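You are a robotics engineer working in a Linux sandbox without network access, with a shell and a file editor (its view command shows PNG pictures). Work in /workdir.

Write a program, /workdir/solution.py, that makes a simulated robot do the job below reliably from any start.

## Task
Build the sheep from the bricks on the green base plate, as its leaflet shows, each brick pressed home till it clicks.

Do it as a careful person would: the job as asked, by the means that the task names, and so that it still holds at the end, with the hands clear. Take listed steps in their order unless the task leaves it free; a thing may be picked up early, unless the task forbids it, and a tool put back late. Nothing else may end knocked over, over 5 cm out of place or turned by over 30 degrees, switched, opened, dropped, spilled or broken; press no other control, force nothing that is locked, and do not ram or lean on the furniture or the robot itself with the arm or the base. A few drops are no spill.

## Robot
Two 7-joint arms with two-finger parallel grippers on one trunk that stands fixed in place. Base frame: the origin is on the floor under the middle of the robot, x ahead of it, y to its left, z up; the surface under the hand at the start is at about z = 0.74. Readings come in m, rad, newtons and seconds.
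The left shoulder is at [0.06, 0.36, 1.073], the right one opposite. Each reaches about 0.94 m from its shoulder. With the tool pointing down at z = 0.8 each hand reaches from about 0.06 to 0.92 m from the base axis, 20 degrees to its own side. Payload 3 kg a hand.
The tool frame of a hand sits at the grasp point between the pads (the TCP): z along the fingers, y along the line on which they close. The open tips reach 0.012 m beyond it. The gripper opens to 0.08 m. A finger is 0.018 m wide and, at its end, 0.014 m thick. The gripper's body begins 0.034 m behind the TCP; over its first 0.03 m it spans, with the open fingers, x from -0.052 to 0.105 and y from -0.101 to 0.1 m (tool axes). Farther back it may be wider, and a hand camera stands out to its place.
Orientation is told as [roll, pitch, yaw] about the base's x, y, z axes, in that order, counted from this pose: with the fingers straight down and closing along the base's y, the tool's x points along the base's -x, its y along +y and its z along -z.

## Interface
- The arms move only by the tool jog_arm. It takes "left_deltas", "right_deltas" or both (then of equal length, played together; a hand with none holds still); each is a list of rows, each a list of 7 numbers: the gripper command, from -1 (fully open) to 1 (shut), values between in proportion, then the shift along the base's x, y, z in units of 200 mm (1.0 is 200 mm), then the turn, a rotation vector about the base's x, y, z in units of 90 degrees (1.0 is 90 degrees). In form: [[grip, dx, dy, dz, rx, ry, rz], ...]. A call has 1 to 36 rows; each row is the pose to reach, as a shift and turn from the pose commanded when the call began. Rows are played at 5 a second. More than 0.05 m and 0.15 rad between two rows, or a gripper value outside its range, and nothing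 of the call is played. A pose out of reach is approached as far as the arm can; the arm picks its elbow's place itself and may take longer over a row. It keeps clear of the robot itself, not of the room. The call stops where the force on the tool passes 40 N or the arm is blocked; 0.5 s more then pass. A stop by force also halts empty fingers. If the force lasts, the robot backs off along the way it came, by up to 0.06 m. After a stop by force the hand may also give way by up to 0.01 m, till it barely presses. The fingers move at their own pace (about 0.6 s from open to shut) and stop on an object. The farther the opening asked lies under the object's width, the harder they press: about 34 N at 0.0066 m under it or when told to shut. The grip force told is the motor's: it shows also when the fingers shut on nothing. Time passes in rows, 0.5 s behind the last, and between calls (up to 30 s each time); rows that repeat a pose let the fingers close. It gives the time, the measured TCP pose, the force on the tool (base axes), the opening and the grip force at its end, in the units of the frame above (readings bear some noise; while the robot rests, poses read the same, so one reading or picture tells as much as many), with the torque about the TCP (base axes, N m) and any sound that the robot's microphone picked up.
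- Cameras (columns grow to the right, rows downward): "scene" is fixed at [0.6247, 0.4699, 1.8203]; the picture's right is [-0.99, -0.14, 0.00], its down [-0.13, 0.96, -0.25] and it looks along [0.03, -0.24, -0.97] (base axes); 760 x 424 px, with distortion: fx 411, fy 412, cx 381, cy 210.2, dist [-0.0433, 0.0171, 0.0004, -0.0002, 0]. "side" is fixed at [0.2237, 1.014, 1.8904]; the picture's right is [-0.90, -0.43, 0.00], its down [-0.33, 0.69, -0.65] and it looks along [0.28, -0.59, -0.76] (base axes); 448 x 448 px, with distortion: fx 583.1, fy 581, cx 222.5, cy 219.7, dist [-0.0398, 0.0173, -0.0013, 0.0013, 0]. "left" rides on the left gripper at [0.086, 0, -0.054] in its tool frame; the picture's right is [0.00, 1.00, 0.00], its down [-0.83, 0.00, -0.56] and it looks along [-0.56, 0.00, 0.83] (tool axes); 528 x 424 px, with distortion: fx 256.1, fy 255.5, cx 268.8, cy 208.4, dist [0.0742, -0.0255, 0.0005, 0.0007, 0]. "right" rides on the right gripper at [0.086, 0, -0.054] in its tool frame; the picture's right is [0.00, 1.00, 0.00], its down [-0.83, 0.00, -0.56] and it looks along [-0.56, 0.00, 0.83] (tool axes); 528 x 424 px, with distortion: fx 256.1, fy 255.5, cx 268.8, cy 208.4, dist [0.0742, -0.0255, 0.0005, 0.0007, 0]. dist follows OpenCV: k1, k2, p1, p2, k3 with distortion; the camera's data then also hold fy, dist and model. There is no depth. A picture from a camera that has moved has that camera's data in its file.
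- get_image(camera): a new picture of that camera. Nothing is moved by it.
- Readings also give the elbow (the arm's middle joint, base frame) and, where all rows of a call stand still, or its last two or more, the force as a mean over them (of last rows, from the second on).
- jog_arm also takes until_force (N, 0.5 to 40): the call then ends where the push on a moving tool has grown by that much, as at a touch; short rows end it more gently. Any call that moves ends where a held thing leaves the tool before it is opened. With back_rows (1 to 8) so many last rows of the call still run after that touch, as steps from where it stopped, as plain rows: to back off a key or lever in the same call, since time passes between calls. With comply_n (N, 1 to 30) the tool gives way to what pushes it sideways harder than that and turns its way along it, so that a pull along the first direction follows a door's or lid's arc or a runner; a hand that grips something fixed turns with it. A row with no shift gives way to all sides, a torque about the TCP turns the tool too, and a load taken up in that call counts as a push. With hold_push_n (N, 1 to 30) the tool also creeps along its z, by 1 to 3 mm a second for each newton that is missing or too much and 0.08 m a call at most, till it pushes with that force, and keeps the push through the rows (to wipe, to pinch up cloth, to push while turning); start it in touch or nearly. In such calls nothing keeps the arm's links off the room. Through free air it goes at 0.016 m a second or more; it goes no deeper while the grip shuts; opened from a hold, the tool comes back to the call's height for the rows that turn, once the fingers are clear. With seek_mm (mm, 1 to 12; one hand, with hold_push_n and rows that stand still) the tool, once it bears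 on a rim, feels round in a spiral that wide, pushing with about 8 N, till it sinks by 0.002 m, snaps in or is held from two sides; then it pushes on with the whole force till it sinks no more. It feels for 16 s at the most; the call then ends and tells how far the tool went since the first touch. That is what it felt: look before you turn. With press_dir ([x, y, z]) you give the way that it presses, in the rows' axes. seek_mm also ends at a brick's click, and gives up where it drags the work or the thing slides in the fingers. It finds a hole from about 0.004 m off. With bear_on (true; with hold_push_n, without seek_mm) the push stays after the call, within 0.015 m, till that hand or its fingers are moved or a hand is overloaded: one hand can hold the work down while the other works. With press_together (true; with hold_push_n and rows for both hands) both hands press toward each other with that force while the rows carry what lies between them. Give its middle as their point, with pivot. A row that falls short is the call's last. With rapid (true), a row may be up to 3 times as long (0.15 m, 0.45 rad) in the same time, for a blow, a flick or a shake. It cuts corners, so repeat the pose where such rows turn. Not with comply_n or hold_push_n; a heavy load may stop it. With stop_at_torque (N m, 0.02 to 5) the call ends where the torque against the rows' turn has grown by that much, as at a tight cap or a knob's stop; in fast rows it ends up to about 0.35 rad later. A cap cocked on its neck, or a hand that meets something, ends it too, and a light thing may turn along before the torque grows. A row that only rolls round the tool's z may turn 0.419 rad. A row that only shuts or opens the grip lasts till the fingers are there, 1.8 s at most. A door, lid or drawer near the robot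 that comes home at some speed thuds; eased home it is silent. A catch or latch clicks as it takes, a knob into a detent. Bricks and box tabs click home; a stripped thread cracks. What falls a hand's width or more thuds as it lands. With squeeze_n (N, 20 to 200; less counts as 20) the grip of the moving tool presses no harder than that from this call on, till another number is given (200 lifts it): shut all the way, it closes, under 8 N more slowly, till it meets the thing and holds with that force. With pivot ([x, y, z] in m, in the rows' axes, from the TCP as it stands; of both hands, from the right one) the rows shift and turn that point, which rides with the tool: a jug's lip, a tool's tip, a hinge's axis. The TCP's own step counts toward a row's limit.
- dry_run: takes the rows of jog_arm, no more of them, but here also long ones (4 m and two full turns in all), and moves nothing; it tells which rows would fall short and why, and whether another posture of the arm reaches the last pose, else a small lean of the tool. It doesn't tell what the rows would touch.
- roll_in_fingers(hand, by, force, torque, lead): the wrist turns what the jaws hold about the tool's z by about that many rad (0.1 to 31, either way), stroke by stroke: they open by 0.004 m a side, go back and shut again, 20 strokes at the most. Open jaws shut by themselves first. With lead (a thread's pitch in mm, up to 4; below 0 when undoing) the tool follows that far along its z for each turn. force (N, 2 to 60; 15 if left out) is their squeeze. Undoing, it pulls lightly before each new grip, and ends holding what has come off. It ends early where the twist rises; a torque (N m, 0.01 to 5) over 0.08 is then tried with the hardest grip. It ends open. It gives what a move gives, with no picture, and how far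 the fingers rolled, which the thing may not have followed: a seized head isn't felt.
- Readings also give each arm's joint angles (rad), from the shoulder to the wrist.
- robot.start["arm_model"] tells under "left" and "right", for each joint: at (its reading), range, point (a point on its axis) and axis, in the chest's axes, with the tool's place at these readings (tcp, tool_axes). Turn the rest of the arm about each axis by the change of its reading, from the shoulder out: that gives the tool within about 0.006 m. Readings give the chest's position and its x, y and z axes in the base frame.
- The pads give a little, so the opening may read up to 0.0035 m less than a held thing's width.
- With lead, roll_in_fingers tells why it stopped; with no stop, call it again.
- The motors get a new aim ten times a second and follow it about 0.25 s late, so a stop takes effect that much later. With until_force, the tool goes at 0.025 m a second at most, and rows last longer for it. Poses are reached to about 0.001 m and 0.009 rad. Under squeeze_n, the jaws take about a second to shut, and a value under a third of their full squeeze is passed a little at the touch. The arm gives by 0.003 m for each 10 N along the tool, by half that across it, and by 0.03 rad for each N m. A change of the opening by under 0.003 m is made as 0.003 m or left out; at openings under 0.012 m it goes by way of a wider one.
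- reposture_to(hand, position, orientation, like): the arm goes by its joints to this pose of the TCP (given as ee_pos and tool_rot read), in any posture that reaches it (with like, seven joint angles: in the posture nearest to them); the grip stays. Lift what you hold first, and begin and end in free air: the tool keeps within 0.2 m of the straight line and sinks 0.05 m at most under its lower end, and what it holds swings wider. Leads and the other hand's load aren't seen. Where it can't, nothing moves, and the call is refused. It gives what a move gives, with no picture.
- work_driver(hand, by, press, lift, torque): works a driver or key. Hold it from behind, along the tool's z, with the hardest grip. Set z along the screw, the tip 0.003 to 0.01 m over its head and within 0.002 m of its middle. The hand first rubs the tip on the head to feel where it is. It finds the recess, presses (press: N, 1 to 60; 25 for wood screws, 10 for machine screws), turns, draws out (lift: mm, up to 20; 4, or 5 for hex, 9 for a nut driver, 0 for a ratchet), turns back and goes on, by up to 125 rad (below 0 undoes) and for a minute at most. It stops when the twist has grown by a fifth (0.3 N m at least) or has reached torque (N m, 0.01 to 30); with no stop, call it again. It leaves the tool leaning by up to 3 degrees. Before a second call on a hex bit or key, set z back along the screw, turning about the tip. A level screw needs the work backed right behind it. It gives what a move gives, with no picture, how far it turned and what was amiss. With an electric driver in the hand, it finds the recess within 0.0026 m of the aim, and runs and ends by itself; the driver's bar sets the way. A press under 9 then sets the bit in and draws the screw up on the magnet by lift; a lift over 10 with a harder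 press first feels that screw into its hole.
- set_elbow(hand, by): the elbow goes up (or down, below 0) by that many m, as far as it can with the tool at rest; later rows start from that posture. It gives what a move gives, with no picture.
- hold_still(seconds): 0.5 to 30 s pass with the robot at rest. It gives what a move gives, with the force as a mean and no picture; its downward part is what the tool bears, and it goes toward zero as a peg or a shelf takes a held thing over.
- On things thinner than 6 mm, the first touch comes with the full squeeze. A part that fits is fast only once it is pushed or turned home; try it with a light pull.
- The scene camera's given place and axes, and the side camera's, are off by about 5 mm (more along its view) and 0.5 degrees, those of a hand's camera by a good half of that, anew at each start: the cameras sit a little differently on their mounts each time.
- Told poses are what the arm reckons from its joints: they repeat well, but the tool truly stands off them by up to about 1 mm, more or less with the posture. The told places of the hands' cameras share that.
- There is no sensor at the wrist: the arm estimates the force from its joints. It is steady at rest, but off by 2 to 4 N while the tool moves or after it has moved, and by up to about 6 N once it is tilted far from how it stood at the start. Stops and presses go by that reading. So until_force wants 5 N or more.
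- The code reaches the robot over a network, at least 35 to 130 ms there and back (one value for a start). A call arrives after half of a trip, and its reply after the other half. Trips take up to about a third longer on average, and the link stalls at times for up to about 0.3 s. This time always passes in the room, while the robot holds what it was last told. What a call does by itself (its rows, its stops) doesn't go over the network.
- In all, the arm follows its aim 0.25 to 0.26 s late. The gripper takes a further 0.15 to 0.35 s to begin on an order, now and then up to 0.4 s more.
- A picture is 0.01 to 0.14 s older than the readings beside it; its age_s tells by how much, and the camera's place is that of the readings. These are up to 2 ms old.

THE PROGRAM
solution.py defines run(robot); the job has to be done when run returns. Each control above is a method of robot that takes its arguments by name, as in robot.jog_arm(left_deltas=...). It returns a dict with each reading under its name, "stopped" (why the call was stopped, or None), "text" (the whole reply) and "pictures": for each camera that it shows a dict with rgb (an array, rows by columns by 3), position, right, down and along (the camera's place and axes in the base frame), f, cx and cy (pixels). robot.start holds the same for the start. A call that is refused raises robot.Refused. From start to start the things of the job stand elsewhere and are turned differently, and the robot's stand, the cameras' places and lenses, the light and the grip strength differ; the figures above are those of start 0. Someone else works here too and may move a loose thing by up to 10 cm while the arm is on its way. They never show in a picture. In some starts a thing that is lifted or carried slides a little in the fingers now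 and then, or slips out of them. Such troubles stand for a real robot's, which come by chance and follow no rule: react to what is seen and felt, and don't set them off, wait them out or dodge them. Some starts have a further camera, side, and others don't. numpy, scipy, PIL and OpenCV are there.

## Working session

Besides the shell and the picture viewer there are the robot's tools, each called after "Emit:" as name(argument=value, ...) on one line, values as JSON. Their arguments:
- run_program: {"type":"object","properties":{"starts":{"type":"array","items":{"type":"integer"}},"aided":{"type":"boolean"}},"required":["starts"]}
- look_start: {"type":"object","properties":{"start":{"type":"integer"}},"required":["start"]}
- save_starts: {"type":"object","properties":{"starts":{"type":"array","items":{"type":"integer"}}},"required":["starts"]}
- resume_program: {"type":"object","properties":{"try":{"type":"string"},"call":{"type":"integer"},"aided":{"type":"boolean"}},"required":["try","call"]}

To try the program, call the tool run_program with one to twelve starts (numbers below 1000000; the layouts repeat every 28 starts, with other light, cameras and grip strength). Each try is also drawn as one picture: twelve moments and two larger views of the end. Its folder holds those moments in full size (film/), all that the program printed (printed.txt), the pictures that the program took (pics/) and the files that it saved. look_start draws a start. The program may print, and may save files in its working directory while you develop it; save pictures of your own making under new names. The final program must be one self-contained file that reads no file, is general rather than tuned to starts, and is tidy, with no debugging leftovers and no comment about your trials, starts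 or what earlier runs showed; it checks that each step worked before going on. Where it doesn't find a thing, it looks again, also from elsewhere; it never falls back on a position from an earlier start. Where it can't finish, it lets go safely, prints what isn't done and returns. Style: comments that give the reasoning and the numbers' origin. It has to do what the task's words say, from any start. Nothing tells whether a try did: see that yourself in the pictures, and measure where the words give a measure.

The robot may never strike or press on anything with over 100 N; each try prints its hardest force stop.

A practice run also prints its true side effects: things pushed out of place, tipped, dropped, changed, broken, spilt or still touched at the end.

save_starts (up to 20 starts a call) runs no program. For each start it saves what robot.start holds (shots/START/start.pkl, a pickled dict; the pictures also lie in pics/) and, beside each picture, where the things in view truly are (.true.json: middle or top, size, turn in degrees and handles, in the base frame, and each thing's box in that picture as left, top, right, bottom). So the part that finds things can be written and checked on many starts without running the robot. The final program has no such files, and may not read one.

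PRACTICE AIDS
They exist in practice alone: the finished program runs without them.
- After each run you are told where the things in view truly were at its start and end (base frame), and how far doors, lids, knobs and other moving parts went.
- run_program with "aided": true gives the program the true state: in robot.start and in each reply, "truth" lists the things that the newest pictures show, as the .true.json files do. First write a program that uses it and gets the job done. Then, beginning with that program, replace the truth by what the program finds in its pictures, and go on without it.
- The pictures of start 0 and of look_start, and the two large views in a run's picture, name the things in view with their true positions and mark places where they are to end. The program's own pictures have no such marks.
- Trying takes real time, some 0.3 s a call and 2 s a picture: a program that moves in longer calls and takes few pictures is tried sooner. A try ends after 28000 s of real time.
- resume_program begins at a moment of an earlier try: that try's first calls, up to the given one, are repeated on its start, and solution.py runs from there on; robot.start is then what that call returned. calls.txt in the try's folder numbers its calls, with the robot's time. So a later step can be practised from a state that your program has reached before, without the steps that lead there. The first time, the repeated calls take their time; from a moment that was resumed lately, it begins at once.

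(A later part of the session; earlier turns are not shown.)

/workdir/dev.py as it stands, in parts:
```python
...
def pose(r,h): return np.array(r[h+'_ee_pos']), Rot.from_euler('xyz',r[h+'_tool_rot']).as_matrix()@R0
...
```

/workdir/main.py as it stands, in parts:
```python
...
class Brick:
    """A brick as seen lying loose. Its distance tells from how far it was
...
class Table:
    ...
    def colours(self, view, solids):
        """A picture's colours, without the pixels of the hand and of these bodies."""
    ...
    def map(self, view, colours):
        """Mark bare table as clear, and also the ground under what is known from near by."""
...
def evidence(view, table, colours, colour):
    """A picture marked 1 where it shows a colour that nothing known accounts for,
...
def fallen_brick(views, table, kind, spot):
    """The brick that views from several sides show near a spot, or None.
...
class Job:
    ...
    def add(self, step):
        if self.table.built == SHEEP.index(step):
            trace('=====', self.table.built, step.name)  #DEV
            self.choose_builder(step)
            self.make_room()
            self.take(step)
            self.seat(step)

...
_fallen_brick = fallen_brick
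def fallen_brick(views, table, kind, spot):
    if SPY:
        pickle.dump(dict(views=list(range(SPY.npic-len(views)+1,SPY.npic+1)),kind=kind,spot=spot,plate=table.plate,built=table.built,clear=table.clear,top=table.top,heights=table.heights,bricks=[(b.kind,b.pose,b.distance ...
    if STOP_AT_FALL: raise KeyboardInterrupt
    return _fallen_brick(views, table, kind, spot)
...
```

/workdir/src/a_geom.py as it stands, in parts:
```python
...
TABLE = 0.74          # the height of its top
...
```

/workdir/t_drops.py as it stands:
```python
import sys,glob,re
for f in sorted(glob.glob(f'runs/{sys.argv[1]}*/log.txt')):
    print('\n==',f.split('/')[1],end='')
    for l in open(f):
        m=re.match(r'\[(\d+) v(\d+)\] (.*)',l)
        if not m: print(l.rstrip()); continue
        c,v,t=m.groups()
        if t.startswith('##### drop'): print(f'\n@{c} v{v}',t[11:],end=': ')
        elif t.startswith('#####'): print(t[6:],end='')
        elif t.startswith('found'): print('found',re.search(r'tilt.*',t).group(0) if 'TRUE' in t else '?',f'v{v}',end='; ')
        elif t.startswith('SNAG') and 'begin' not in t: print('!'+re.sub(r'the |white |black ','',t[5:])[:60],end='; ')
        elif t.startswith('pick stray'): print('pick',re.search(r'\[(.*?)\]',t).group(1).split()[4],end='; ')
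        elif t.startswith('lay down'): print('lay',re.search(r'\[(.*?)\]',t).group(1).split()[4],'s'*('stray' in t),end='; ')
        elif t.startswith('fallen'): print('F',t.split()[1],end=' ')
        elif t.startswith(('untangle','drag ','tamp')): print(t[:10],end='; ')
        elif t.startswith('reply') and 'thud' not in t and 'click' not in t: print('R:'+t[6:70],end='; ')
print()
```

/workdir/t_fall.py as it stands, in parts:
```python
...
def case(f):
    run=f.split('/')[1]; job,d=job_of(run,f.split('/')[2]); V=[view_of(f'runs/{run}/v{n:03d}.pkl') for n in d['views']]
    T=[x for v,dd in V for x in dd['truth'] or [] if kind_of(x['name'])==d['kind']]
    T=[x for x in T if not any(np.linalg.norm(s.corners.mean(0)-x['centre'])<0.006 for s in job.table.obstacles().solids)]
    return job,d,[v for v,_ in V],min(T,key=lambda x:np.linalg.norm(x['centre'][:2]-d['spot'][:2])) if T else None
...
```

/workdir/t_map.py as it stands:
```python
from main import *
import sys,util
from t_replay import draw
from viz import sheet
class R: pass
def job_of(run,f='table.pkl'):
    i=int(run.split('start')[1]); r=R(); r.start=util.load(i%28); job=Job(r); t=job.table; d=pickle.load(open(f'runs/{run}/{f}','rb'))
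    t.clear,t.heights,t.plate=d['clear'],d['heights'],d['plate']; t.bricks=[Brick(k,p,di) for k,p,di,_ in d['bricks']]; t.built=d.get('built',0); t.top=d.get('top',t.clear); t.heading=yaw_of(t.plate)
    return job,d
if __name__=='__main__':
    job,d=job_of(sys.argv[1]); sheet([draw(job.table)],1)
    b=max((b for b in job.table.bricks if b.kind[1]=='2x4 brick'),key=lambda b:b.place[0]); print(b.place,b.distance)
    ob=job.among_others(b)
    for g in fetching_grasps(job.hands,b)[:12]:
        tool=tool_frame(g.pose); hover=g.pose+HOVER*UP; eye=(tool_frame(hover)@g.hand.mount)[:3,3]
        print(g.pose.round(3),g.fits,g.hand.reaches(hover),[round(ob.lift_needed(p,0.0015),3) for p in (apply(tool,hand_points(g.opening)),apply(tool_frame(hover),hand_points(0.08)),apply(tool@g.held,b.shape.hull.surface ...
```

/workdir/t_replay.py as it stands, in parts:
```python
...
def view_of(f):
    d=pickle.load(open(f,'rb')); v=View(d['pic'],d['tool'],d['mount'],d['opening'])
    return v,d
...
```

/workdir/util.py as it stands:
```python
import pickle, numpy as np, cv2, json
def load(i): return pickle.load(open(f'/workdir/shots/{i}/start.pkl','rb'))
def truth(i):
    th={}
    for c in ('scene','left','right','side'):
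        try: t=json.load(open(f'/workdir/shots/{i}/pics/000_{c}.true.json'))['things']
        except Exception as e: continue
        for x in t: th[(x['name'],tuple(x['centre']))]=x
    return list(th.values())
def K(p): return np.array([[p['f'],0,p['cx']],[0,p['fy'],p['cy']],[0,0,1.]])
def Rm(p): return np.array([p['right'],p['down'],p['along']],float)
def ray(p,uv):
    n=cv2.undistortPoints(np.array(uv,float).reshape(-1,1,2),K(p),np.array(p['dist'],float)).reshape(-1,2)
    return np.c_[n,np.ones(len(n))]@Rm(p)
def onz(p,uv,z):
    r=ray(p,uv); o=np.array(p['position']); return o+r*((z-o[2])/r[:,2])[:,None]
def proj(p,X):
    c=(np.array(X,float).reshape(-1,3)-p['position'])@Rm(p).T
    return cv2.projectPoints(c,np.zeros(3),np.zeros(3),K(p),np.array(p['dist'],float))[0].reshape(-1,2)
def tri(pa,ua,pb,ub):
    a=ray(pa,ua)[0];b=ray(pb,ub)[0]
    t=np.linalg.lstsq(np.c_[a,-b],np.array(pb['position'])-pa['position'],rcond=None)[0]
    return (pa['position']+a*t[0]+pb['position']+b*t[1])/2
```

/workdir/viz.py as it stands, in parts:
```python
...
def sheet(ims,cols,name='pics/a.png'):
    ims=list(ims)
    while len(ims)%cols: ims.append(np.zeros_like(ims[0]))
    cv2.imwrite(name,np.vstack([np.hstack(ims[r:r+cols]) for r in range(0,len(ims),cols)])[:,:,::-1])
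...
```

Emit:
run_program(starts=[41,48,49,51], aided=true)

```text
start 41: the program ran to its end; ended at 1186 s after 671 calls; force stops 0; side effects: none; picture: runs/028_start41/film.png
truly, at the start (base frame, m): green base plate middle [0.614, 0.33, 0.745], turned -2.0 degrees; black two-by-two brick middle [0.622, 0.57, 0.752], turned -91.0 degrees; black two-by-two brick middle [0.58, 0.241, 0.752], turned 108.0 degrees; white two-by-six building plate middle [0.58, 0.102, 0.745], turned -98.0 degrees; white two-by-four brick middle [0.371, 0.597, 0.752], turned 25.0 degrees; white two-by-four brick middle [0.782, 0.531, 0.752], turned 31.0 degrees; white two-by-four brick middle [0.632, -0.07, 0.752], turned 161.0 degrees; white two-by-two sloped brick middle [0.587, 0.645, 0.752], turned -72.0 degrees; white two-by-two brick middle [0.691, 0.181, 0.752], turned 70.0 degrees; white two-by-four building plate middle [0.567, 0.5, 0.745], turned 22.0 degrees; red two-by-two building plate middle [0.661, 0.121, 0.745], turned 97.0 degrees; black two-by-three brick middle [0.411, 0.148, 0.752], turned -158.0 degrees; black one-by-four building plate middle [0.417, 0.479, 0.745], turned 138.0 degrees; black two-by-two sloped brick middle [0.676, 0.043, 0.752], turned 32.0 degrees; white one-by-two brick middle [0.677, 0.416, 0.752], turned 69.0 degrees; yellow round brick middle [0.435, 0.246, 0.752], turned 12.0 degrees
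truly, at the end (base frame, m): green base plate middle [0.612, 0.33, 0.745], turned -2.0 degrees; black two-by-two brick middle [0.644, 0.329, 0.758], turned -92.0 degrees; black two-by-two brick middle [0.58, 0.331, 0.758], turned 178.0 degrees; white two-by-six building plate middle [0.612, 0.33, 0.771], turned -2.0 degrees; white two-by-four brick middle [0.58, 0.331, 0.784], turned -2.0 degrees; white two-by-four brick middle [0.432, 0.228, 0.752], turned 156.0 degrees; white two-by-four brick middle [0.644, 0.329, 0.784], turned 178.0 degrees; white two-by-two sloped brick middle [0.564, 0.332, 0.803], turned 178.0 degrees; white two-by-two brick middle [0.691, 0.181, 0.752], turned 70.0 degrees; white two-by-four building plate middle [0.481, 0.13, 0.745], turned -35.0 degrees; red two-by-two building plate middle [0.661, 0.121, 0.745], turned 97.0 degrees; black two-by-three brick middle [0.439, 0.358, 0.752], turned -123.0 degrees; black one-by-four building plate middle [0.417, 0.479, 0.745], turned 138.0 degrees; black two-by-two sloped brick middle [0.563, 0.198, 0.752], turned -46.0 degrees; white one-by-two brick middle [0.68, 0.44, 0.752], turned 39.0 degrees; yellow round brick middle [0.599, -0.143, 0.752], turned 71.0 degrees

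start 48: the program ran to its end; ended at 1199 s after 626 calls; force stops 0; side effects: none; picture: runs/028_start48/film.png
truly, at the start (base frame, m): green base plate middle [0.564, 0.218, 0.745], turned -12.0 degrees; black two-by-two brick middle [0.693, 0.255, 0.752], turned 81.0 degrees; black two-by-two brick middle [0.716, -0.07, 0.752], turned 94.0 degrees; white two-by-six building plate middle [0.624, 0.046, 0.745], turned 111.0 degrees; white two-by-four brick middle [0.789, 0.329, 0.752], turned 159.0 degrees; white two-by-four brick middle [0.631, 0.489, 0.752], turned 10.0 degrees; white two-by-four brick middle [0.799, 0.134, 0.752], turned -96.0 degrees; white two-by-two sloped brick middle [0.652, 0.425, 0.752], turned -119.0 degrees; white two-by-two brick middle [0.709, 0.038, 0.752], turned 161.0 degrees; white two-by-four building plate middle [0.465, 0.585, 0.745], turned 3.0 degrees; red two-by-two building plate middle [0.779, 0.221, 0.745], turned 159.0 degrees; black two-by-three brick middle [0.577, 0.336, 0.752], turned 83.0 degrees; black one-by-four building plate middle [0.873, 0.53, 0.745], turned -62.0 degrees; black two-by-two sloped brick middle [0.809, -0.134, 0.752], turned -20.0 degrees; white one-by-two brick middle [0.721, 0.338, 0.752], turned -91.0 degrees; yellow round brick middle [0.461, -0.025, 0.752], turned 97.0 degrees
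truly, at the end (base frame, m): green base plate middle [0.562, 0.216, 0.745], turned -11.0 degrees; black two-by-two brick middle [0.594, 0.21, 0.758], turned 79.0 degrees; black two-by-two brick middle [0.531, 0.223, 0.758], turned 79.0 degrees; white two-by-six building plate middle [0.624, 0.046, 0.745], turned 111.0 degrees; white two-by-four brick middle [0.789, 0.329, 0.752], turned 159.0 degrees; white two-by-four brick middle [0.631, 0.489, 0.752], turned 10.0 degrees; white two-by-four brick middle [0.781, 0.121, 0.752], turned -96.0 degrees; white two-by-two sloped brick middle [0.465, 0.371, 0.746], turned -120.0 degrees; white two-by-two brick middle [0.709, 0.038, 0.752], turned 161.0 degrees; white two-by-four building plate middle [0.465, 0.585, 0.745], turned 3.0 degrees; red two-by-two building plate middle [0.779, 0.221, 0.745], turned 159.0 degrees; black two-by-three brick middle [0.577, 0.336, 0.752], turned 83.0 degrees; black one-by-four building plate middle [0.873, 0.53, 0.745], turned -62.0 degrees; black two-by-two sloped brick middle [0.809, -0.134, 0.752], turned -20.0 degrees; white one-by-two brick middle [0.721, 0.338, 0.752], turned -91.0 degrees; yellow round brick middle [0.461, -0.025, 0.752], turned 97.0 degrees

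start 49: the program ran to its end; ended at 4116 s after 2249 calls; force stops 0; side effects: none; picture: runs/028_start49/film.png
truly, at the start (base frame, m): green base plate middle [0.636, 0.251, 0.745], turned 86.0 degrees; black two-by-two brick middle [0.647, 0.461, 0.752], turned 93.0 degrees; black two-by-two brick middle [0.518, 0.246, 0.752], turned -112.0 degrees; white two-by-six building plate middle [0.799, 0.1, 0.745], turned 143.0 degrees; white two-by-four brick middle [0.386, 0.603, 0.752], turned -138.0 degrees; white two-by-four brick middle [0.798, 0.529, 0.752], turned 63.0 degrees; white two-by-four brick middle [0.658, 0.08, 0.752], turned -147.0 degrees; white two-by-two sloped brick middle [0.672, 0.592, 0.752], turned 171.0 degrees; white two-by-two brick middle [0.531, 0.116, 0.752], turned 148.0 degrees; white two-by-four building plate middle [0.534, 0.386, 0.745], turned -117.0 degrees; red two-by-two building plate middle [0.797, -0.014, 0.745], turned -47.0 degrees; black two-by-three brick middle [0.76, 0.276, 0.752], turned -84.0 degrees; black one-by-four building plate middle [0.543, 0.628, 0.745], turned 11.0 degrees; black two-by-two sloped brick middle [0.457, 0.229, 0.752], turned 92.0 degrees; white one-by-two brick middle [0.622, 0.405, 0.752], turned 82.0 degrees; yellow round brick middle [0.642, -0.051, 0.752], turned -145.0 degrees
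truly, at the end (base frame, m): green base plate middle [0.634, 0.251, 0.745], turned 87.0 degrees; black two-by-two brick middle [0.632, 0.219, 0.758], turned 87.0 degrees; white two-by-six building plate middle [0.634, 0.251, 0.771], turned 87.0 degrees; white two-by-four brick middle [0.632, 0.219, 0.784], turned 87.0 degrees; white two-by-four brick middle [0.742, 0.082, 0.752], turned 135.0 degrees; white two-by-four brick middle [0.635, 0.283, 0.784], turned -93.0 degrees; white two-by-two sloped brick middle [0.636, 0.299, 0.803], turned 87.0 degrees; white two-by-two brick middle [0.5, 0.203, 0.752], turned 176.0 degrees; white two-by-four building plate middle [0.758, 0.399, 0.745], turned 176.0 degrees; red two-by-two building plate middle [0.797, -0.014, 0.745], turned -47.0 degrees; black two-by-three brick middle [0.799, 0.301, 0.752], turned -23.0 degrees; black one-by-four building plate middle [0.508, -0.024, 0.745], turned -55.0 degrees; black two-by-two sloped brick middle [0.749, 0.215, 0.752], turned 172.0 degrees; white one-by-two brick middle [0.734, 0.229, 0.757], turned -46.0 degrees; yellow round brick middle [0.402, -0.018, 0.752], turned 27.0 degrees; turned column middle [0.58, -0.61, 0.765], turned -90.0 degrees

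start 51: the program ran to its end; ended at 1630 s after 854 calls; force stops 0; side effects: none; picture: runs/028_start51/film.png
truly, at the start (base frame, m): green base plate middle [0.688, 0.248, 0.745], turned 81.0 degrees; black two-by-two brick middle [0.823, 0.348, 0.752], turned 174.0 degrees; black two-by-two brick middle [0.721, -0.149, 0.752], turned -103.0 degrees; white two-by-six building plate middle [0.518, 0.119, 0.745], turned -102.0 degrees; white two-by-four brick middle [0.417, 0.31, 0.752], turned -57.0 degrees; white two-by-four brick middle [0.662, 0.443, 0.752], turned -28.0 degrees; white two-by-four brick middle [0.562, 0.232, 0.752], turned -123.0 degrees; white two-by-two sloped brick middle [0.676, 0.602, 0.752], turned 129.0 degrees; white two-by-two brick middle [0.591, -0.18, 0.752], turned 19.0 degrees; white two-by-four building plate middle [0.806, 0.223, 0.745], turned 123.0 degrees; red two-by-two building plate middle [0.771, 0.039, 0.745], turned -168.0 degrees; black two-by-three brick middle [0.417, 0.063, 0.752], turned -128.0 degrees; black one-by-four building plate middle [0.499, 0.354, 0.745], turned 94.0 degrees; black two-by-two sloped brick middle [0.626, 0.126, 0.752], turned 171.0 degrees; white one-by-two brick middle [0.742, 0.427, 0.752], turned -58.0 degrees; yellow round brick middle [0.682, 0.092, 0.752], turned -142.0 degrees
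truly, at the end (base frame, m): green base plate middle [0.689, 0.246, 0.745], turned 81.0 degrees; black two-by-two brick middle [0.694, 0.277, 0.758], turned 81.0 degrees; black two-by-two brick middle [0.684, 0.214, 0.758], turned -99.0 degrees; white two-by-six building plate middle [0.56, 0.359, 0.745], turned 56.0 degrees; white two-by-four brick middle [0.417, 0.31, 0.752], turned -57.0 degrees; white two-by-four brick middle [0.662, 0.443, 0.752], turned -28.0 degrees; white two-by-four brick middle [0.526, 0.231, 0.752], turned -165.0 degrees; white two-by-two sloped brick middle [0.676, 0.602, 0.752], turned 129.0 degrees; white two-by-two brick middle [0.661, 0.082, 0.752], turned 58.0 degrees; white two-by-four building plate middle [0.78, 0.14, 0.745], turned 123.0 degrees; red two-by-two building plate middle [0.771, 0.039, 0.745], turned -168.0 degrees; black two-by-three brick middle [0.8, 0.239, 0.752], turned -156.0 degrees; black one-by-four building plate middle [0.461, 0.486, 0.745], turned -3.0 degrees; black two-by-two sloped brick middle [0.668, 0.246, 0.768], turned 130.0 degrees; white one-by-two brick middle [0.742, 0.427, 0.752], turned -58.0 degrees; yellow round brick middle [0.8, 0.36, 0.752], turned -150.0 degrees
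```

```bash
cd /workdir; python t_drops.py 028 | cut -c1-620
```

```text
== 028_start41lay 0.001 ; 
@211 v41 0 black slope sheep built 6: F 0.6 found tilt 90 mine 91 v49; pick -0.436; lay 0.908 s; R:stopped in row 7 (left hand): the force on the tool changed by a; !slope has gone astray; F 0.63 found tilt 0 mine 0 v56; OK
@280 v56 1 black 2x3 brick sheep built 6: F 0.69 found tilt 180 mine 179 v64; pick -0.436; lay 0.908 s; !2x3 brick has gone astray; F 0.75 found tilt 90 mine 90 v71; pick -0.436; lay 0.908 s; R:stopped in row 7 (right hand): the arm was blocked; the commande; !2x3 brick has gone astray; F 0.7 found tilt 0 mine 0 v78; OK
@410 v78 2 yellow round brick table built 6: F 0.0 F 0.52 found tilt 90 mine 88 v93; pick -0.436; lay 0.908 s; !yellow round brick has gone astray; F 0.65 found tilt 0 mine 0 v100; OK
@524 v100 3 white 2x4 plate sheep built 6: F 0.64 found tilt 180 mine 179 v108; pick -0.436; lay 1.396 s; !2x4 plate has gone astray; F 0.64 found tilt 0 mine 1 v114; OK
@602 v114 4 white 2x4 brick sheep built 6: F 0.8 found tilt 180 mine 180 v122; pick -0.436; lay 0.908 s; !2x4 brick has gone astray; !right arm stopped: right hand out of reach, approached as fa; !right arm stopped: right hand out of reach, approached as fa; !right arm stopped: right hand out of reach, approached as fa; !right arm stopped: right hand out of reach, approached as fa; !right arm stopped: right hand out of reach, approached as fa; !right arm stopped: right hand out of reach, approached as fa; !right arm stopped: right hand out of reach, approached as fa; !right arm stopped: right hand out of reach, a
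== 028_start48lay -0. ; R:stopped in row 12 (left hand): the held thing left the tool; the; !2x2 brick has gone astray; F 0.68 found tilt 0 mine 1 v30; 
@134 v34 0 white slope sheep built 2: F 0.73 found tilt 144 mine 143 v42; pick -0.436; lay 0.908 s; !slope has gone astray; F 0.71 found tilt 140 mine 139 v49; pick -0.262; lay 0.908 s; !slope has gone astray; F 0.68 found tilt 140 mine 139 v56; pick -0.262; lay 0.908 s; !slope has gone astray; F 0.64 found tilt 140 mine 138 v63; pick -0.262; lay 0.908 s; !slope has gone astray; F 0.54 found tilt 140 mine 132 v70; pick 0.908; lay -0.436 s; !slope has gone astray; F 0.7 found tilt 140 mine 138 v77; pick -0.436; lay 0.908 s; !slope has gone astray; untangle; F 0.71 found tilt 140 mine 139 v84; pick 0.; lay 0.908 s;
== 028_start49lay 0. ; 
@211 v42 0 black 1x4 plate sheep built 6: F 0.61 found tilt 0 mine 174 v50; pick -0.436; lay 1.396 s; !1x4 plate has gone astray; F 0.56 found tilt 180 mine 175 v57; pick -0.436; lay 1.396 s; !1x4 plate has gone astray; F 0.66 found tilt 0 mine 0 v63; OK
@321 v63 1 white 2x4 plate sheep built 6: F 0.51 found tilt 50 mine 50 v75; pick -0.262; lay 0.611 s; !2x4 plate has gone astray; F 0.48 found tilt 0 mine 2 v82; OK
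@409 v82 2 black 2x3 brick table built 6: F 0.49 found tilt 14 mine 14 v90; pick 0.; lay -0.242 ; OK
@456 v90 3 black slope sheep built 6: F 0.55 found tilt 0 mine 1 v98; pick 0.; lay 0.003 ; OK
@500 v98 4 yellow round brick sheep built 6: F 0.59 found tilt 180 mine 179 v105; pick -0.436; lay 0.908 s; !yellow round brick has gone astray; F 0.43 found tilt 90 mine 87 v111; pick -0.436; lay 0.908 s; !yellow round brick has gone astray; F 0.55 found tilt 0 mine 1 v117; OK
@596 v117 5 white 2x4 brick sheep built 6: F 0.54 found tilt 180 mine 180 v125; pick -0.436; lay 0.908 s; !2x4 brick has gone astray; F 0.41 F 0.39 F 0.29 F 0.62 found tilt 90 mine 100 v147; pick 0.262; !2x4 brick has gone astray; F 0.36 F 0.24 F 0.92 found tilt 0 mine 105 v164; pick 0.908; !2x4 brick has gone astray; F 0.41 F 0.39 F 0.38 F 0.83 found tilt 0 mine 43 v186; pick 0.; !2x4 brick has gone astray; F 0.38 F 0.3 F 0.38 F 0.35 F 0.51 F 0.39 F 0.89 found tilt 90 mine 86 v224; pick 0.436; !2x4 brick has gone astray; F 0.41 F 0.36 F 0.0 F 0.35 F 0.19 F 0.34 F 0.44 found tilt 90 mine 90 v263; pick -0.436; lay
@1240 v270 6 white 2x2 brick table built 6: F 0.57 found tilt 90 mine 91 v278; pick -0.436; lay 0.908 s; !2x2 brick has gone astray; F 0.61 found tilt 0 mine 1 v285; OK
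@1305 v285 7 white 1x2 brick sheep built 6: F 0.36 F 0.73 F 0.27 F 0.34 F 0.57 found tilt 109 mine 51 v314; pick 0.; !1x2 brick has gone astray; F 0.73 found tilt 109 mine 40 v321; pick 0.; !1x2 brick has gone astray; F 0.42 F 0.31 F 0.35 F 0.37 F 0.91 found tilt 109 mine 137 v348; pick -0.436; !1x2 brick has gone astray; F 0.39 F 0.95 found tilt 109 mine 101 v360; pick 0.; !1x2 brick has gone astray; F 0.95 found tilt 109 mine 79 v367; pick 0.; !1x2 brick has gone astray; F 0.33 F 0.92 found tilt 109 mine 102 v379; pick 0.; !1x2 brick has gone astray; F 0.34 F 0.63 F 0.63 found tilt 109 mine 148 v397; pick 0.; !
== 028_start51lay 0.002 ; lay 0.002 ; lay 0.002 ; lay 0.002 ; 
@164 v30 0 yellow round brick sheep built 2: F 0.71 found tilt 25 mine 25 v38; pick 0.; lay -0.436 ; OK
@210 v38 1 white 2x4 brick sheep built 2: F 0.74 found tilt 128 mine 128 v46; pick -0.436; lay 0.908 s; !2x4 brick has gone astray; F 0.64 found tilt 0 mine 0 v53; OK
@275 v53 2 black 1x4 plate table built 2: F 0.67 found tilt 90 mine 89 v61; pick -0.436; lay 0.908 s; !1x4 plate has gone astray; F 0.69 found tilt 0 mine 0 v68; OK
@358 v68 3 black 2x3 brick sheep built 2: F 0.62 found tilt 0 mine 0 v76; pick 0.; lay 0.003 ; OK
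@402 v76 4 white 2x6 plate sheep built 2: F 0.68 found tilt 0 mine 1 v84; pick 0.611; lay 0.618 ; OK
@449 v84 5 black slope sheep built 2: F 0.36 F 0.28 F 0.7 found tilt 40 mine 65 v111; pick -0.262; !slope has gone astray; F 0.39 F 0.76 !no slope can be found; OK
@640 v134 6 white 2x4 brick table built 2: F 0.69 found tilt 0 mine 0 v142; OK
@670 v142 7 white 2x2 brick sheep built 2: F 0.77 found tilt 180 mine 180 v150; pick -0.436; R:stopped in row 9 (left hand): the force on the tool changed by a; !2x2 brick has gone astray; F 0.71 found tilt 180 mine 180 v157; pick -0.436; R:stopped in row 9 (left hand): the force on the tool changed by a; !2x2 brick has gone astray; F 0.77 found tilt 180 mine 180 v164; pick -0.436; lay 0.908 s; !2x2 brick has gone astray; F 0.6 found tilt 90 mine 89 v171; pick -0.436; lay 0.908 s; !2x2 brick has gone astray; F 0.75 found tilt 0 mine 1 v178; OK
```

```bash
cd /workdir && grep -v "table \|plate \|strange\|votes" runs/028_start41/log.txt | awk -F'[[ ]' '$2>=625' | cut -c1-260 | head -14; awk '$1>=628 && $1<=662' runs/028_start41/joints.txt | cut -c1-170
```

```text
[637 v122] fallen 0.8 [0.91]
[637 v122] found white 2x4 brick stray True 592.26 237.45 763.25 | -2311 2124 -7 TRUE off [ 0.  0. -0.] tilt 180 mine 180
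[637 v122] pick stray right [ 0.59   0.26   0.765  1.655 -0.436] opening 0.04
[652 v122] shut off [-0.1  0.3  0.  -2.   3. ] to home None F [-1.8 -3.8 -0.7] o 0.031 []
[652 v122] lay down [0.383 0.248 0.755 2.7   0.908] stray
[657 v122] laid off [-0.2 -0.2 -0.1 -3.1 -1. ] to home None F [-1.7  0.5  0.9] o 0.031 []
[659 v122] SNAG the white 2x4 brick has gone astray
[661 v122] SNAG the right arm stopped: right hand out of reach, approached as far as the arm can
[662 v122] SNAG the right arm stopped: right hand out of reach, approached as far as the arm can
[663 v122] SNAG the right arm stopped: right hand out of reach, approached as far as the arm can
[664 v122] SNAG the right arm stopped: right hand out of reach, approached as far as the arm can
[665 v122] SNAG the right arm stopped: right hand out of reach, approached as far as the arm can
[666 v122] SNAG the right arm stopped: right hand out of reach, approached as far as the arm can
[667 v122] SNAG the right arm stopped: right hand out of reach, approached as far as the arm can
628 jog l [0.61, 0.2408, 0.8788] [-0.002, 0.002, 3.108] [-0.267, 0.37, 0.478, 2.169, -0.279, 0.656, -2.77] [0.246, 0.3719, 1.3412]
629 set l [0.6099, 0.2409, 0.8789] [-0.002, 0.002, 3.108] [-0.267, 0.37, 0.478, 2.171, -0.278, 0.656, -2.77] [0.246, 0.3719, 1.3412]
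630 jog l [0.6101, 0.2418, 0.8599] [-0.002, 0.002, 3.108] [-0.253, 0.412, 0.457, 2.169, -0.311, 0.621, -2.747] [0.2571, 0.3729, 1.3331]
632 jog l [0.5928, 0.2572, 0.8605] [0.002, -0.002, -1.602] [-0.03, 0.33, 0.213, 2.25, -0.126, 0.571, -1.323] [0.2392, 0.3479, 1.3459]
634 jog l [0.5767, 0.2397, 0.8602] [0.004, 0.0, -0.033] [0.244, 0.297, -0.014, 2.293, 0.003, 0.552, 0.195] [0.2261, 0.32, 1.351]
636 jog l [0.5944, 0.2244, 0.8605] [0.002, 0.0, 1.538] [0.496, 0.353, -0.241, 2.217, 0.15, 0.59, 1.681] [0.2319, 0.2901, 1.3419]
638 jog l [0.5936, 0.2237, 0.8874] [0.002, 0.0, 1.536] [0.506, 0.293, -0.255, 2.217, 0.122, 0.646, 1.702] [0.2169, 0.2971, 1.3519]
639 jog l [0.4804, 0.3594, 1.049] [0.003, -0.005, 0.986] [0.496, -0.403, -0.471, 2.506, -0.218, 1.011, 1.162] [0.028, 0.42, 1.393]
640 set l [0.4805, 0.3594, 1.0495] [0.003, -0.005, 0.986] [0.239, -0.368, -0.225, 2.508, -0.103, 0.997, 1.07] [0.0268, 0.3871, 1.397]
641 jog l [0.4403, 0.5394, 1.0499] [-0.003, 0.0, 0.016] [0.201, -0.438, -0.609, 2.501, -0.284, 1.028, -0.199] [-0.0021, 0.421, 1.3881]
642 set l [0.4408, 0.5384, 1.0497] [-0.003, 0.0, 0.016] [0.026, -0.398, -0.445, 2.505, -0.194, 1.009, -0.269] [0.0069, 0.3969, 1.3932]
643 jog l [0.4182, 0.5795, 1.0493] [0.002, -0.004, -0.234] [0.019, -0.424, -0.543, 2.508, -0.251, 1.014, -0.585] [-0.0051, 0.4039, 1.39]
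644 set l [0.4187, 0.5793, 1.0493] [0.002, -0.002, -0.234] [-0.215, -0.38, -0.321, 2.512, -0.14, 0.997, -0.672] [0.011, 0.3759, 1.3949]
645 jog r [0.358, -0.0105, 1.0496] [-0.002, -0.044, 1.66] [0.185, -0.318, 0.642, 2.41, 0.269, 0.976, -1.004] [0.0149, -0.3181, 1.394]
646 set r [0.3585, -0.011, 1.0495] [-0.002, -0.044, 1.658] [0.499, -0.271, 0.342, 2.417, 0.148, 0.955, -0.911] [0.0379, -0.34, 1.398]
647 jog r [0.5897, 0.2603, 0.8382] [0.002, -0.431, 1.653] [0.611, 1.059, 0.323, 1.166, 0.094, 0.674, -0.983] [0.3021, -0.1578, 1.1599]
648 jog r [0.5902, 0.2599, 0.8146] [0.0, -0.433, 1.653] [0.614, 1.107, 0.323, 1.143, 0.091, 0.648, -0.993] [0.3041, -0.1561, 1.145]
649 jog r [0.5908, 0.2601, 0.8004] [0.0, -0.433, 1.653] [0.618, 1.138, 0.321, 1.124, 0.089, 0.637, -0.998] [0.3049, -0.1539, 1.1351]
650 jog r [0.5907, 0.2601, 0.8005] [0.0, -0.433, 1.653] [0.618, 1.138, 0.321, 1.124, 0.089, 0.637, -0.998] [0.3049, -0.1539, 1.1351]
651 jog r [0.5903, 0.2604, 0.7652] [0.0, -0.433, 1.653] [0.627, 1.218, 0.321, 1.068, 0.084, 0.614, -1.012] [0.307, -0.1489, 1.109]
652 jog r [0.5903, 0.2604, 0.7652] [0.0, -0.433, 1.653] [0.627, 1.218, 0.321, 1.068, 0.084, 0.614, -1.012] [0.307, -0.1489, 1.109]
653 jog r [0.5906, 0.2597, 0.8004] [0.0, -0.433, 1.651] [0.614, 1.136, 0.326, 1.126, 0.084, 0.635, -0.997] [0.3059, -0.1539, 1.135]
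654 jog r [0.4031, 0.1322, 0.7893] [0.0, 0.911, 2.117] [1.26, 0.902, -0.113, 1.517, -0.625, 1.384, -0.62] [0.16, -0.0781, 1.2042]
655 jog r [0.3831, 0.2474, 0.8053] [-0.006, 0.907, 2.691] [1.34, 0.927, -0.082, 1.447, -0.927, 1.169, -0.846] [0.136, -0.067, 1.1969]
656 jog r [0.3832, 0.2476, 0.7752] [-0.005, 0.907, 2.693] [1.337, 0.993, -0.082, 1.408, -0.93, 1.154, -0.826] [0.1377, -0.0599, 1.1769]
657 jog r [0.3831, 0.2477, 0.7552] [-0.005, 0.907, 2.693] [1.335, 1.038, -0.082, 1.381, -0.934, 1.143, -0.812] [0.14, -0.0559, 1.1629]
658 jog r [0.3831, 0.2477, 0.7552] [-0.005, 0.907, 2.693] [1.335, 1.038, -0.082, 1.381, -0.934, 1.143, -0.812] [0.14, -0.0559, 1.1629]
659 jog r [0.3829, 0.2478, 0.7946] [-0.005, 0.907, 2.693] [1.335, 0.951, -0.077, 1.433, -0.93, 1.166, -0.84] [0.1371, -0.0651, 1.1899]
660 jog r [0.3831, 0.2481, 0.8211] [-0.005, 0.907, 2.693] [1.335, 0.895, -0.073, 1.461, -0.927, 1.185, -0.86] [0.1357, -0.0721, 1.2061]
661 jog r [0.3622, 0.2089, 0.8972] [-0.005, 0.907, 2.693] [1.374, 0.632, -0.093, 1.717, -0.922, 1.196, -0.862] [0.117, -0.1138, 1.2789]
662 jog r [0.3621, 0.2088, 0.8981] [-0.005, 0.907, 2.693] [1.372, 0.63, -0.093, 1.717, -0.922, 1.197, -0.864] [0.1168, -0.114, 1.28]
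```

```bash
cd /workdir && python - <<'E'
import util,numpy as np,glob,re
s=util.load(13)
for h in ('left','right'): print(h,np.round(s['arm_model'][h]['range'],2).tolist(), np.round(s['arm_model'][h]['point'][0],3), np.round(s['arm_model'][h]['axis'][0],2))
# extremes of crossing bearing seen in runs
R=[]
for f in glob.glob('runs/02[5-8]*/joints.txt'):
    for l in open(f):
        p=l.split(); v=re.findall(r'\[(.*?)\]',l); xyz=eval(v[0]); q=eval(v[2]); sg=1 if p[2]=='l' else -1
        b=-sg*np.degrees(np.arctan2(xyz[1]-sg*0.36,xyz[0]-0.06)); R.append((round(b),p[2],round(np.hypot(xyz[0]-.06,xyz[1]-sg*.36),2),q[0],q[1],f.split('/')[1]))
R=sorted(set(R),reverse=True); seen=set()
for r in R:
    if (r[0]//3,r[5]) not in seen and r[0]>42: seen.add((r[0]//3,r[5])); print(r)
E
grep "661\|662" runs/028_start41/calls.txt | cut -c1-400
```

```text
left [[-2.86, 2.86], [-1.73, 1.73], [-2.86, 2.86], [0.1, 3.04], [-2.86, 2.86], [-0.58, 3.12], [-3.65, 2.08]] [0.06 0.36 0.  ] [ 0.  0. -1.]
right [[-2.86, 2.86], [-1.73, 1.73], [-2.86, 2.86], [0.1, 3.04], [-2.86, 2.86], [-0.58, 3.12], [-3.65, 2.08]] [ 0.06 -0.36  0.  ] [0. 0. 1.]
(68, 'r', np.float64(0.68), 1.042, 0.853, '025_start50')
(67, 'l', np.float64(0.62), 1.084, 0.803, '027_start46')
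(65, 'r', np.float64(0.75), 1.021, 1.086, '025_start50')
(62, 'r', np.float64(0.83), 1.302, 1.117, '028_start48')
(62, 'r', np.float64(0.82), 0.878, 1.166, '028_start41')
(62, 'l', np.float64(0.55), 1.316, 0.346, '027_start46')
(61, 'r', np.float64(0.47), 0.691, 0.599, '027_start41')
(60, 'l', np.float64(0.38), 0.651, -0.101, '027_start45')
(59, 'r', np.float64(0.7), 1.412, 0.578, '028_start41')
(59, 'r', np.float64(0.42), 0.838, 0.243, '027_start41')
(59, 'l', np.float64(0.57), 1.049, 0.473, '027_start46')
(59, 'l', np.float64(0.41), 0.785, -0.141, '027_start45')
(58, 'r', np.float64(0.7), 1.079, 0.529, '028_start48')
(56, 'l', np.float64(0.56), 0.995, 0.442, '027_start46')
(56, 'l', np.float64(0.31), 1.491, -0.641, '027_start41')
(55, 'r', np.float64(0.7), 1.155, 0.934, '028_start48')
(55, 'r', np.float64(0.7), 1.119, 1.08, '028_start41')
(55, 'l', np.float64(0.71), 0.956, 0.548, '028_start51')
(53, 'r', np.float64(0.76), 0.648, 0.836, '025_start35')
(53, 'r', np.float64(0.7), 1.018, 1.035, '028_start48')
(53, 'r', np.float64(0.51), 0.721, 0.258, '027_start41')
(53, 'l', np.float64(0.6), 1.033, 0.572, '027_start46')
(52, 'r', np.float64(0.42), 0.518, -0.389, '025_start50')
(52, 'r', np.float64(0.42), 0.456, -0.394, '028_start41')
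(50, 'r', np.float64(0.82), 0.611, 1.059, '028_start41')
(50, 'r', np.float64(0.51), 1.047, 0.281, '027_start41')
(50, 'l', np.float64(0.61), 1.004, 0.574, '027_start46')
(50, 'l', np.float64(0.51), 1.442, 0.592, '028_start49')
(48, 'r', np.float64(0.76), 0.974, 0.911, '028_start48')
(48, 'r', np.float64(0.69), 0.735, 0.588, '027_start45')
(48, 'l', np.float64(0.74), 0.714, 1.021, '025_start9')
(47, 'r', np.float64(0.69), 0.766, 0.96, '027_start45')
(47, 'l', np.float64(0.75), 0.634, 1.026, '025_start4')
(47, 'l', np.float64(0.53), 1.044, 0.141, '028_start49')
(47, 'l', np.float64(0.42), 1.295, 0.239, '027_start41')
(46, 'r', np.float64(0.6), 0.73, 0.239, '026_start38')
(45, 'l', np.float64(0.76), 0.71, 1.101, '028_start51')
(45, 'l', np.float64(0.65), 0.579, 0.846, '025_start15')
(44, 'r', np.float64(0.68), 0.714, 0.916, '027_start45')
(44, 'r', np.float64(0.59), 0.684, 0.138, '025_start15')
(44, 'r', np.float64(0.42), 0.545, -0.37, '028_start48')
(44, 'l', np.float64(0.76), 0.747, 0.963, '025_start4')
(44, 'l', np.float64(0.73), 0.843, 0.749, '028_start41')
(44, 'l', np.float64(0.58), 0.63, 0.599, '027_start48')
(44, 'l', np.float64(0.54), 0.588, 0.499, '025_start50')
(44, 'l', np.float64(0.52), 0.583, 0.265, '028_start49')
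(44, 'l', np.float64(0.5), 0.813, 1.185, '027_start46')
(43, 'r', np.float64(0.77), 0.735, 0.934, '028_start51')
(43, 'r', np.float64(0.58), 0.684, 0.127, '026_start33')
(43, 'r', np.float64(0.58), 0.585, 0.127, '027_start41')
(43, 'l', np.float64(0.47), 0.522, 0.325, '026_start40')
(43, 'l', np.float64(0.46), 0.524, 0.468, '026_start31')
661 1178.0 s jog_arm
662 1178.8 s jog_arm
```

```bash
cd /workdir && cat t_fall.py; grep -E "found|strange|votes|fallen|pick stray|shut|laid|lay down|SNAG" runs/028_start49/log.txt | awk -F'[[ ]' '$2>=625 && $2<=760' | cut -c1-210 | head -40
```

```text
from t_map import *
from t_replay import view_of
from viz import overlay,sheet
import glob,main
def case(f):
    run=f.split('/')[1]; job,d=job_of(run,f.split('/')[2]); V=[view_of(f'runs/{run}/v{n:03d}.pkl') for n in d['views']]
    T=[x for v,dd in V for x in dd['truth'] or [] if kind_of(x['name'])==d['kind']]
    T=[x for x in T if not any(np.linalg.norm(s.corners.mean(0)-x['centre'])<0.006 for s in job.table.obstacles().solids)]
    return job,d,[v for v,_ in V],min(T,key=lambda x:np.linalg.norm(x['centre'][:2]-d['spot'][:2])) if T else None
if __name__=='__main__':
  ims=[]; verbose='-v' in sys.argv
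  for f in sorted(sum((glob.glob(f'runs/{a}*.pkl') for a in sys.argv[1:] if a!='-v'),[])):
    job,d,V,x=case(f); t0=time.time(); b=main._fallen_brick(V,job.table,d['kind'],d['spot'])
    tilt=lambda p: round(np.degrees(np.arccos(np.clip(p[2,2],-1,1))))
    A=sorted(main._fallen_brick.all if hasattr(main._fallen_brick,'all') else main.fallen_brick.all,key=lambda a:-a[0])
    print(f[5:],*d['kind'],len(V),'true',x and (round(x['centre'][2]-TABLE,3),x['tilt']),'mine',b and (tilt(b.pose),x and ((b.place-x['centre'])*1000).round(0)),[(*a[:3],tilt(a[3])) for a in A[:6 if verbose else 2]],f'{time.time()-t0:.0f}s',flush=True)
    pose=b.pose if b else A[0][3] if A else flat(*d['spot'],0)
    row=[]
    for v in V[:5]:
        try: row.append(overlay(v,[(SHAPES[d['kind'][1]].model,pose)],size=190))
        except Exception: pass
    ims+=row+[np.zeros((192,192,3),np.uint8)]*(5-len(row))
  sheet(ims,5)
[627 v125] votes 4.99 [0.699 0.243 0.755] merit 0.94
[627 v125] fallen 0.54 [0.93]
[627 v125] found white 2x4 brick stray True 705.51 230.51 763.70 | -1933 -2476 11 TRUE off [0. 0. 0.] tilt 180 mine 180
[627 v125] pick stray left [ 0.705  0.23   0.767 -2.897 -0.436] opening 0.072
[636 v125] shut off [ 0.2  0.   0.1 -3.2 -2. ] to home None F [ 0.6  2.6 -1. ] o 0.0634 ['click']
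[636 v125] lay down [ 0.75   0.09   0.761 -2.377  0.908] stray
[642 v125] laid off [ 0.   0.1  0.5 -2.  -2. ] to home None F [1.5 1.2 0.1] o 0.0634 ['click']
[644 v125] SNAG the white 2x4 brick has gone astray
[651 v127] strange [[0.875, 0.186, 0.76], [0.998, 0.058, 0.76], [0.755, 0.095, 0.76], [0.814, -0.169, 0.76]] lost at [0.76   0.1    0.7571]
[664 v132] votes 4.96 [0.76 0.09 0.76] merit 0.94
[664 v132] fallen 0.41 [0.94]
[681 v137] votes 4.22 [0.88  0.191 0.75 ] merit 0.3
[681 v137] fallen 0.39 [-0.13]
[698 v142] votes 1.12 [0.978 0.053 0.81 ] merit 0.18
[698 v142] fallen 0.29 [0.15]
[723 v147] votes 0.58 [ 0.824 -0.204  0.885] merit 0.02
[723 v147] fallen 0.62 [0.01]
[723 v147] found white 2x4 brick stray True 832.79 -225.70 931.51 | 883 1542 571 TRUE off [  89. -323.  174.] tilt 90 mine 100
[723 v147] pick stray right [ 0.842 -0.227  0.94   3.144  0.262] opening 0.08
[729 v147] shut off [ 0.3  0.3  0.2  3.5 -2. ] to home None F [0.5 0.4 2.6] o 0.0 []
[731 v147] SNAG the white 2x4 brick has gone astray
[739 v149] strange [[1.064, -0.245, 0.76], [0.841, -0.43, 0.76]] lost at [ 0.8441 -0.2272  0.9295]
[755 v154] votes 3.77 [ 0.881 -0.35   0.745] merit 0.41
[755 v154] fallen 0.36 [0.38]
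```

```bash
cd /workdir && cat > t_fall2.py <<'E'
# all stored cases: quality, merit, samples, rightness
from t_fall import *
import multiprocessing as mp
def one(f):
    job,d,V,x=case(f); log=[]; main.trace=lambda *a: log.append(a)
    b=main._fallen_brick(V,job.table,d['kind'],d['spot']); fl=[l for l in log if l[0]=='fallen']
    A=max(main.fallen_brick.all,key=lambda a:a[0]); B=Brick(d['kind'],A[3]); tilt=round(np.degrees(np.arccos(np.clip(B.pose[2,2],-1,1))))
    off=x and round(np.linalg.norm(B.place-x['centre'])*1000); near=x and round(np.linalg.norm(d['spot'][:2]-x['centre'][:2])*1000)
    return dict(f=f[5:],kind=' '.join(d['kind']),acc=b is not None,score=A[0],q=A[1],merit=A[2],off=off,near=near,tilt=tilt,true=x and x['tilt'],z=round((B.place[2]-TABLE)*1000))
if __name__=='__main__':
    F=sorted(sum((glob.glob(f'runs/{a}*.pkl') for a in sys.argv[1:]),[]))
    with mp.Pool(2) as p: R=p.map(one,F,1)
    pickle.dump(R,open('falls.pkl','wb'))
E
ls runs/02[78]*/fall*.pkl | wc -l; (time OMP_NUM_THREADS=1 timeout 570 python t_fall2.py '028*/fall') 2>&1 | tail -5
```

```text
159

real	2m17.666s
user	4m14.312s
sys	0m1.895s
```

```bash
cd /workdir && python - <<'E'
import pickle
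R=pickle.load(open('falls.pkl','rb'))
good=[r for r in R if r['off'] is not None and r['off']<=4 and abs(r['tilt']-r['true'])<12]
bad=[r for r in R if r not in good]
print(len(good),'good; weakest:')
for r in sorted(good,key=lambda r:r['merit'])[:5]+sorted(good,key=lambda r:r['q'])[:8]: print(*r.values())
print('bad at right spot')
for r in bad:
    if r['near'] is not None and r['near']<80: print(*r.values())
print('bad elsewhere',len(bad))
for r in sorted([r for r in bad if not(r['near'] is not None and r['near']<80)],key=lambda r:-r['merit'])[:10]: print(*r.values())
E
```

```text
52 good; weakest:
028_start49/fall098.pkl black slope True 312 0.55 0.16 1 10 1 0 67
028_start51/fall076.pkl black 2x3 brick True 525 0.62 0.29 1 20 0 0 41
028_start51/fall084.pkl white 2x6 plate True 986 0.68 0.56 0 16 1 0 35
028_start51/fall061.pkl black 1x4 plate True 419 0.67 0.61 1 8 89 90 7
028_start49/fall278.pkl white 2x2 brick True 223 0.57 0.64 1 1 91 90 26
028_start49/fall193.pkl white 2x4 brick False 135 0.38 0.93 0 1 89 90 16
028_start49/fall132.pkl white 2x4 brick False 190 0.41 0.94 0 1 90 90 16
028_start49/fall171.pkl white 2x4 brick False 182 0.41 0.94 0 30 91 90 16
028_start49/fall111.pkl yellow round brick True 75 0.43 0.71 1 1 87 90 15
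028_start49/fall263.pkl white 2x4 brick True 239 0.44 0.93 0 13 90 90 16
028_start49/fall082.pkl white 2x4 plate True 333 0.48 1.23 1 3 2 0 5
028_start49/fall090.pkl black 2x3 brick True 341 0.49 0.67 1 6 14 14 17
028_start49/fall075.pkl white 2x4 plate True 302 0.51 0.69 1 2 50 50 28
bad at right spot
028_start49/fall050.pkl black 1x4 plate True 356 0.61 0.81 4 5 174 0 1
028_start49/fall164.pkl white 2x4 brick True 70 0.92 0.02 168 31 105 0 200
028_start49/fall186.pkl white 2x4 brick True 107 0.83 0.03 167 32 43 0 193
028_start49/fall213.pkl white 2x4 brick False 22 0.51 -0.0 168 32 95 0 210
028_start49/fall241.pkl white 2x4 brick False 0 0.0 0.0 174 31 31 0 162
028_start51/fall092.pkl black slope False 63 0.36 0.69 82 5 147 40 6
028_start51/fall118.pkl black slope False 112 0.39 1.01 79 22 25 40 15
bad elsewhere 67
028_start49/fall463.pkl white 1x2 brick False -163 0.11 1.11 679 656 55 109 90
028_start49/fall457.pkl white 1x2 brick False -79 0.21 0.87 923 856 109 109 10
028_start49/fall374.pkl white 1x2 brick False 24 0.33 0.71 289 342 87 109 8
028_start49/fall469.pkl white 1x2 brick False 81 0.39 0.7 297 304 92 109 12
028_start49/fall309.pkl white 1x2 brick False 34 0.34 0.69 288 333 91 109 8
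028_start49/fall386.pkl white 1x2 brick False 36 0.34 0.68 297 344 89 109 8
028_start49/fall293.pkl white 1x2 brick False 53 0.36 0.67 289 282 90 109 12
028_start49/fall355.pkl white 1x2 brick False 78 0.39 0.64 158 134 91 109 12
028_start49/fall338.pkl white 1x2 brick False 43 0.35 0.59 667 728 104 109 14
028_start49/fall181.pkl white 2x4 brick False 115 0.38 0.49 306 298 90 0 20
```

```bash
cd /workdir && grep -E "found|strange|votes|fallen|pick stray|shut|laid|lay down|SNAG|####" runs/028_start49/log.txt | awk -F'[[ ]' '$2>=1305 && $2<=1420' | cut -c1-210 | head -14; python - <<'E'
from t_fall import *
ims=[]
for f,ns in (('runs/028_start49/fall293.pkl',(287,288)),('runs/028_start51/fall092.pkl',(87,90))):
    job,d,V,x=case(f); run=f.split('/')[1]
    for n in ns:
        v,dd=view_of(f'runs/{run}/v{n:03d}.pkl'); c=job.table.colours(v,[]); e=evidence(v,job.table,c,d['kind'][0])
        im=v.image.clip(0,255).astype(np.uint8); m=im.copy(); m[e>0]=(255,0,255); m[e<0]//=2
        ims.append(cv2.resize(np.hstack([im[::-1,::-1],m[::-1,::-1]]),None,fx=.75,fy=.75))
sheet(ims,2)
E
```

```text
[1305 v285] votes 4.98 [0.499 0.202 0.755] merit 0.87
[1305 v285] fallen 0.61 [0.86]
[1305 v285] found white 2x2 brick stray False 500.03 202.71 740.01 | 22 -13 -51 TRUE off [-0. -1. -0.] tilt 0 mine 1
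[1305 v285] ##### OK
[1305 v285] ##### drop 7 white 1x2 brick sheep built 6
[1313 v286] shut off [-0.1 -0.2  0.6 -5.  -0. ] to home None F [-0.1  0.6  1.5] o 0.0151 ['click']
[1319 v286] SNAG begin
[1325 v288] strange [[0.864, 0.48, 0.76]] lost at [0.6491 0.2393 0.8504]
[1342 v293] votes 4.19 [0.884 0.47  0.745] merit 0.69
[1342 v293] fallen 0.36 [0.67]
[1358 v298] votes 1.34 [0.619 0.236 0.88 ] merit 0.06
[1358 v298] fallen 0.73 [-0.]
[1362 v299] strange [[0.612, -0.17, 0.76], [0.698, -0.172, 0.76], [0.729, -0.215, 0.76], [0.907, 0.514, 0.76], [0.787, -0.169, 0.76], [0.799, -0.215, 0.76], [0.81, -0.241, 0.76], [0.972, 0.059, 0.76]] lost at [
[1381 v304] votes 1.38 [0.922 0.089 0.825] merit 0.26
```

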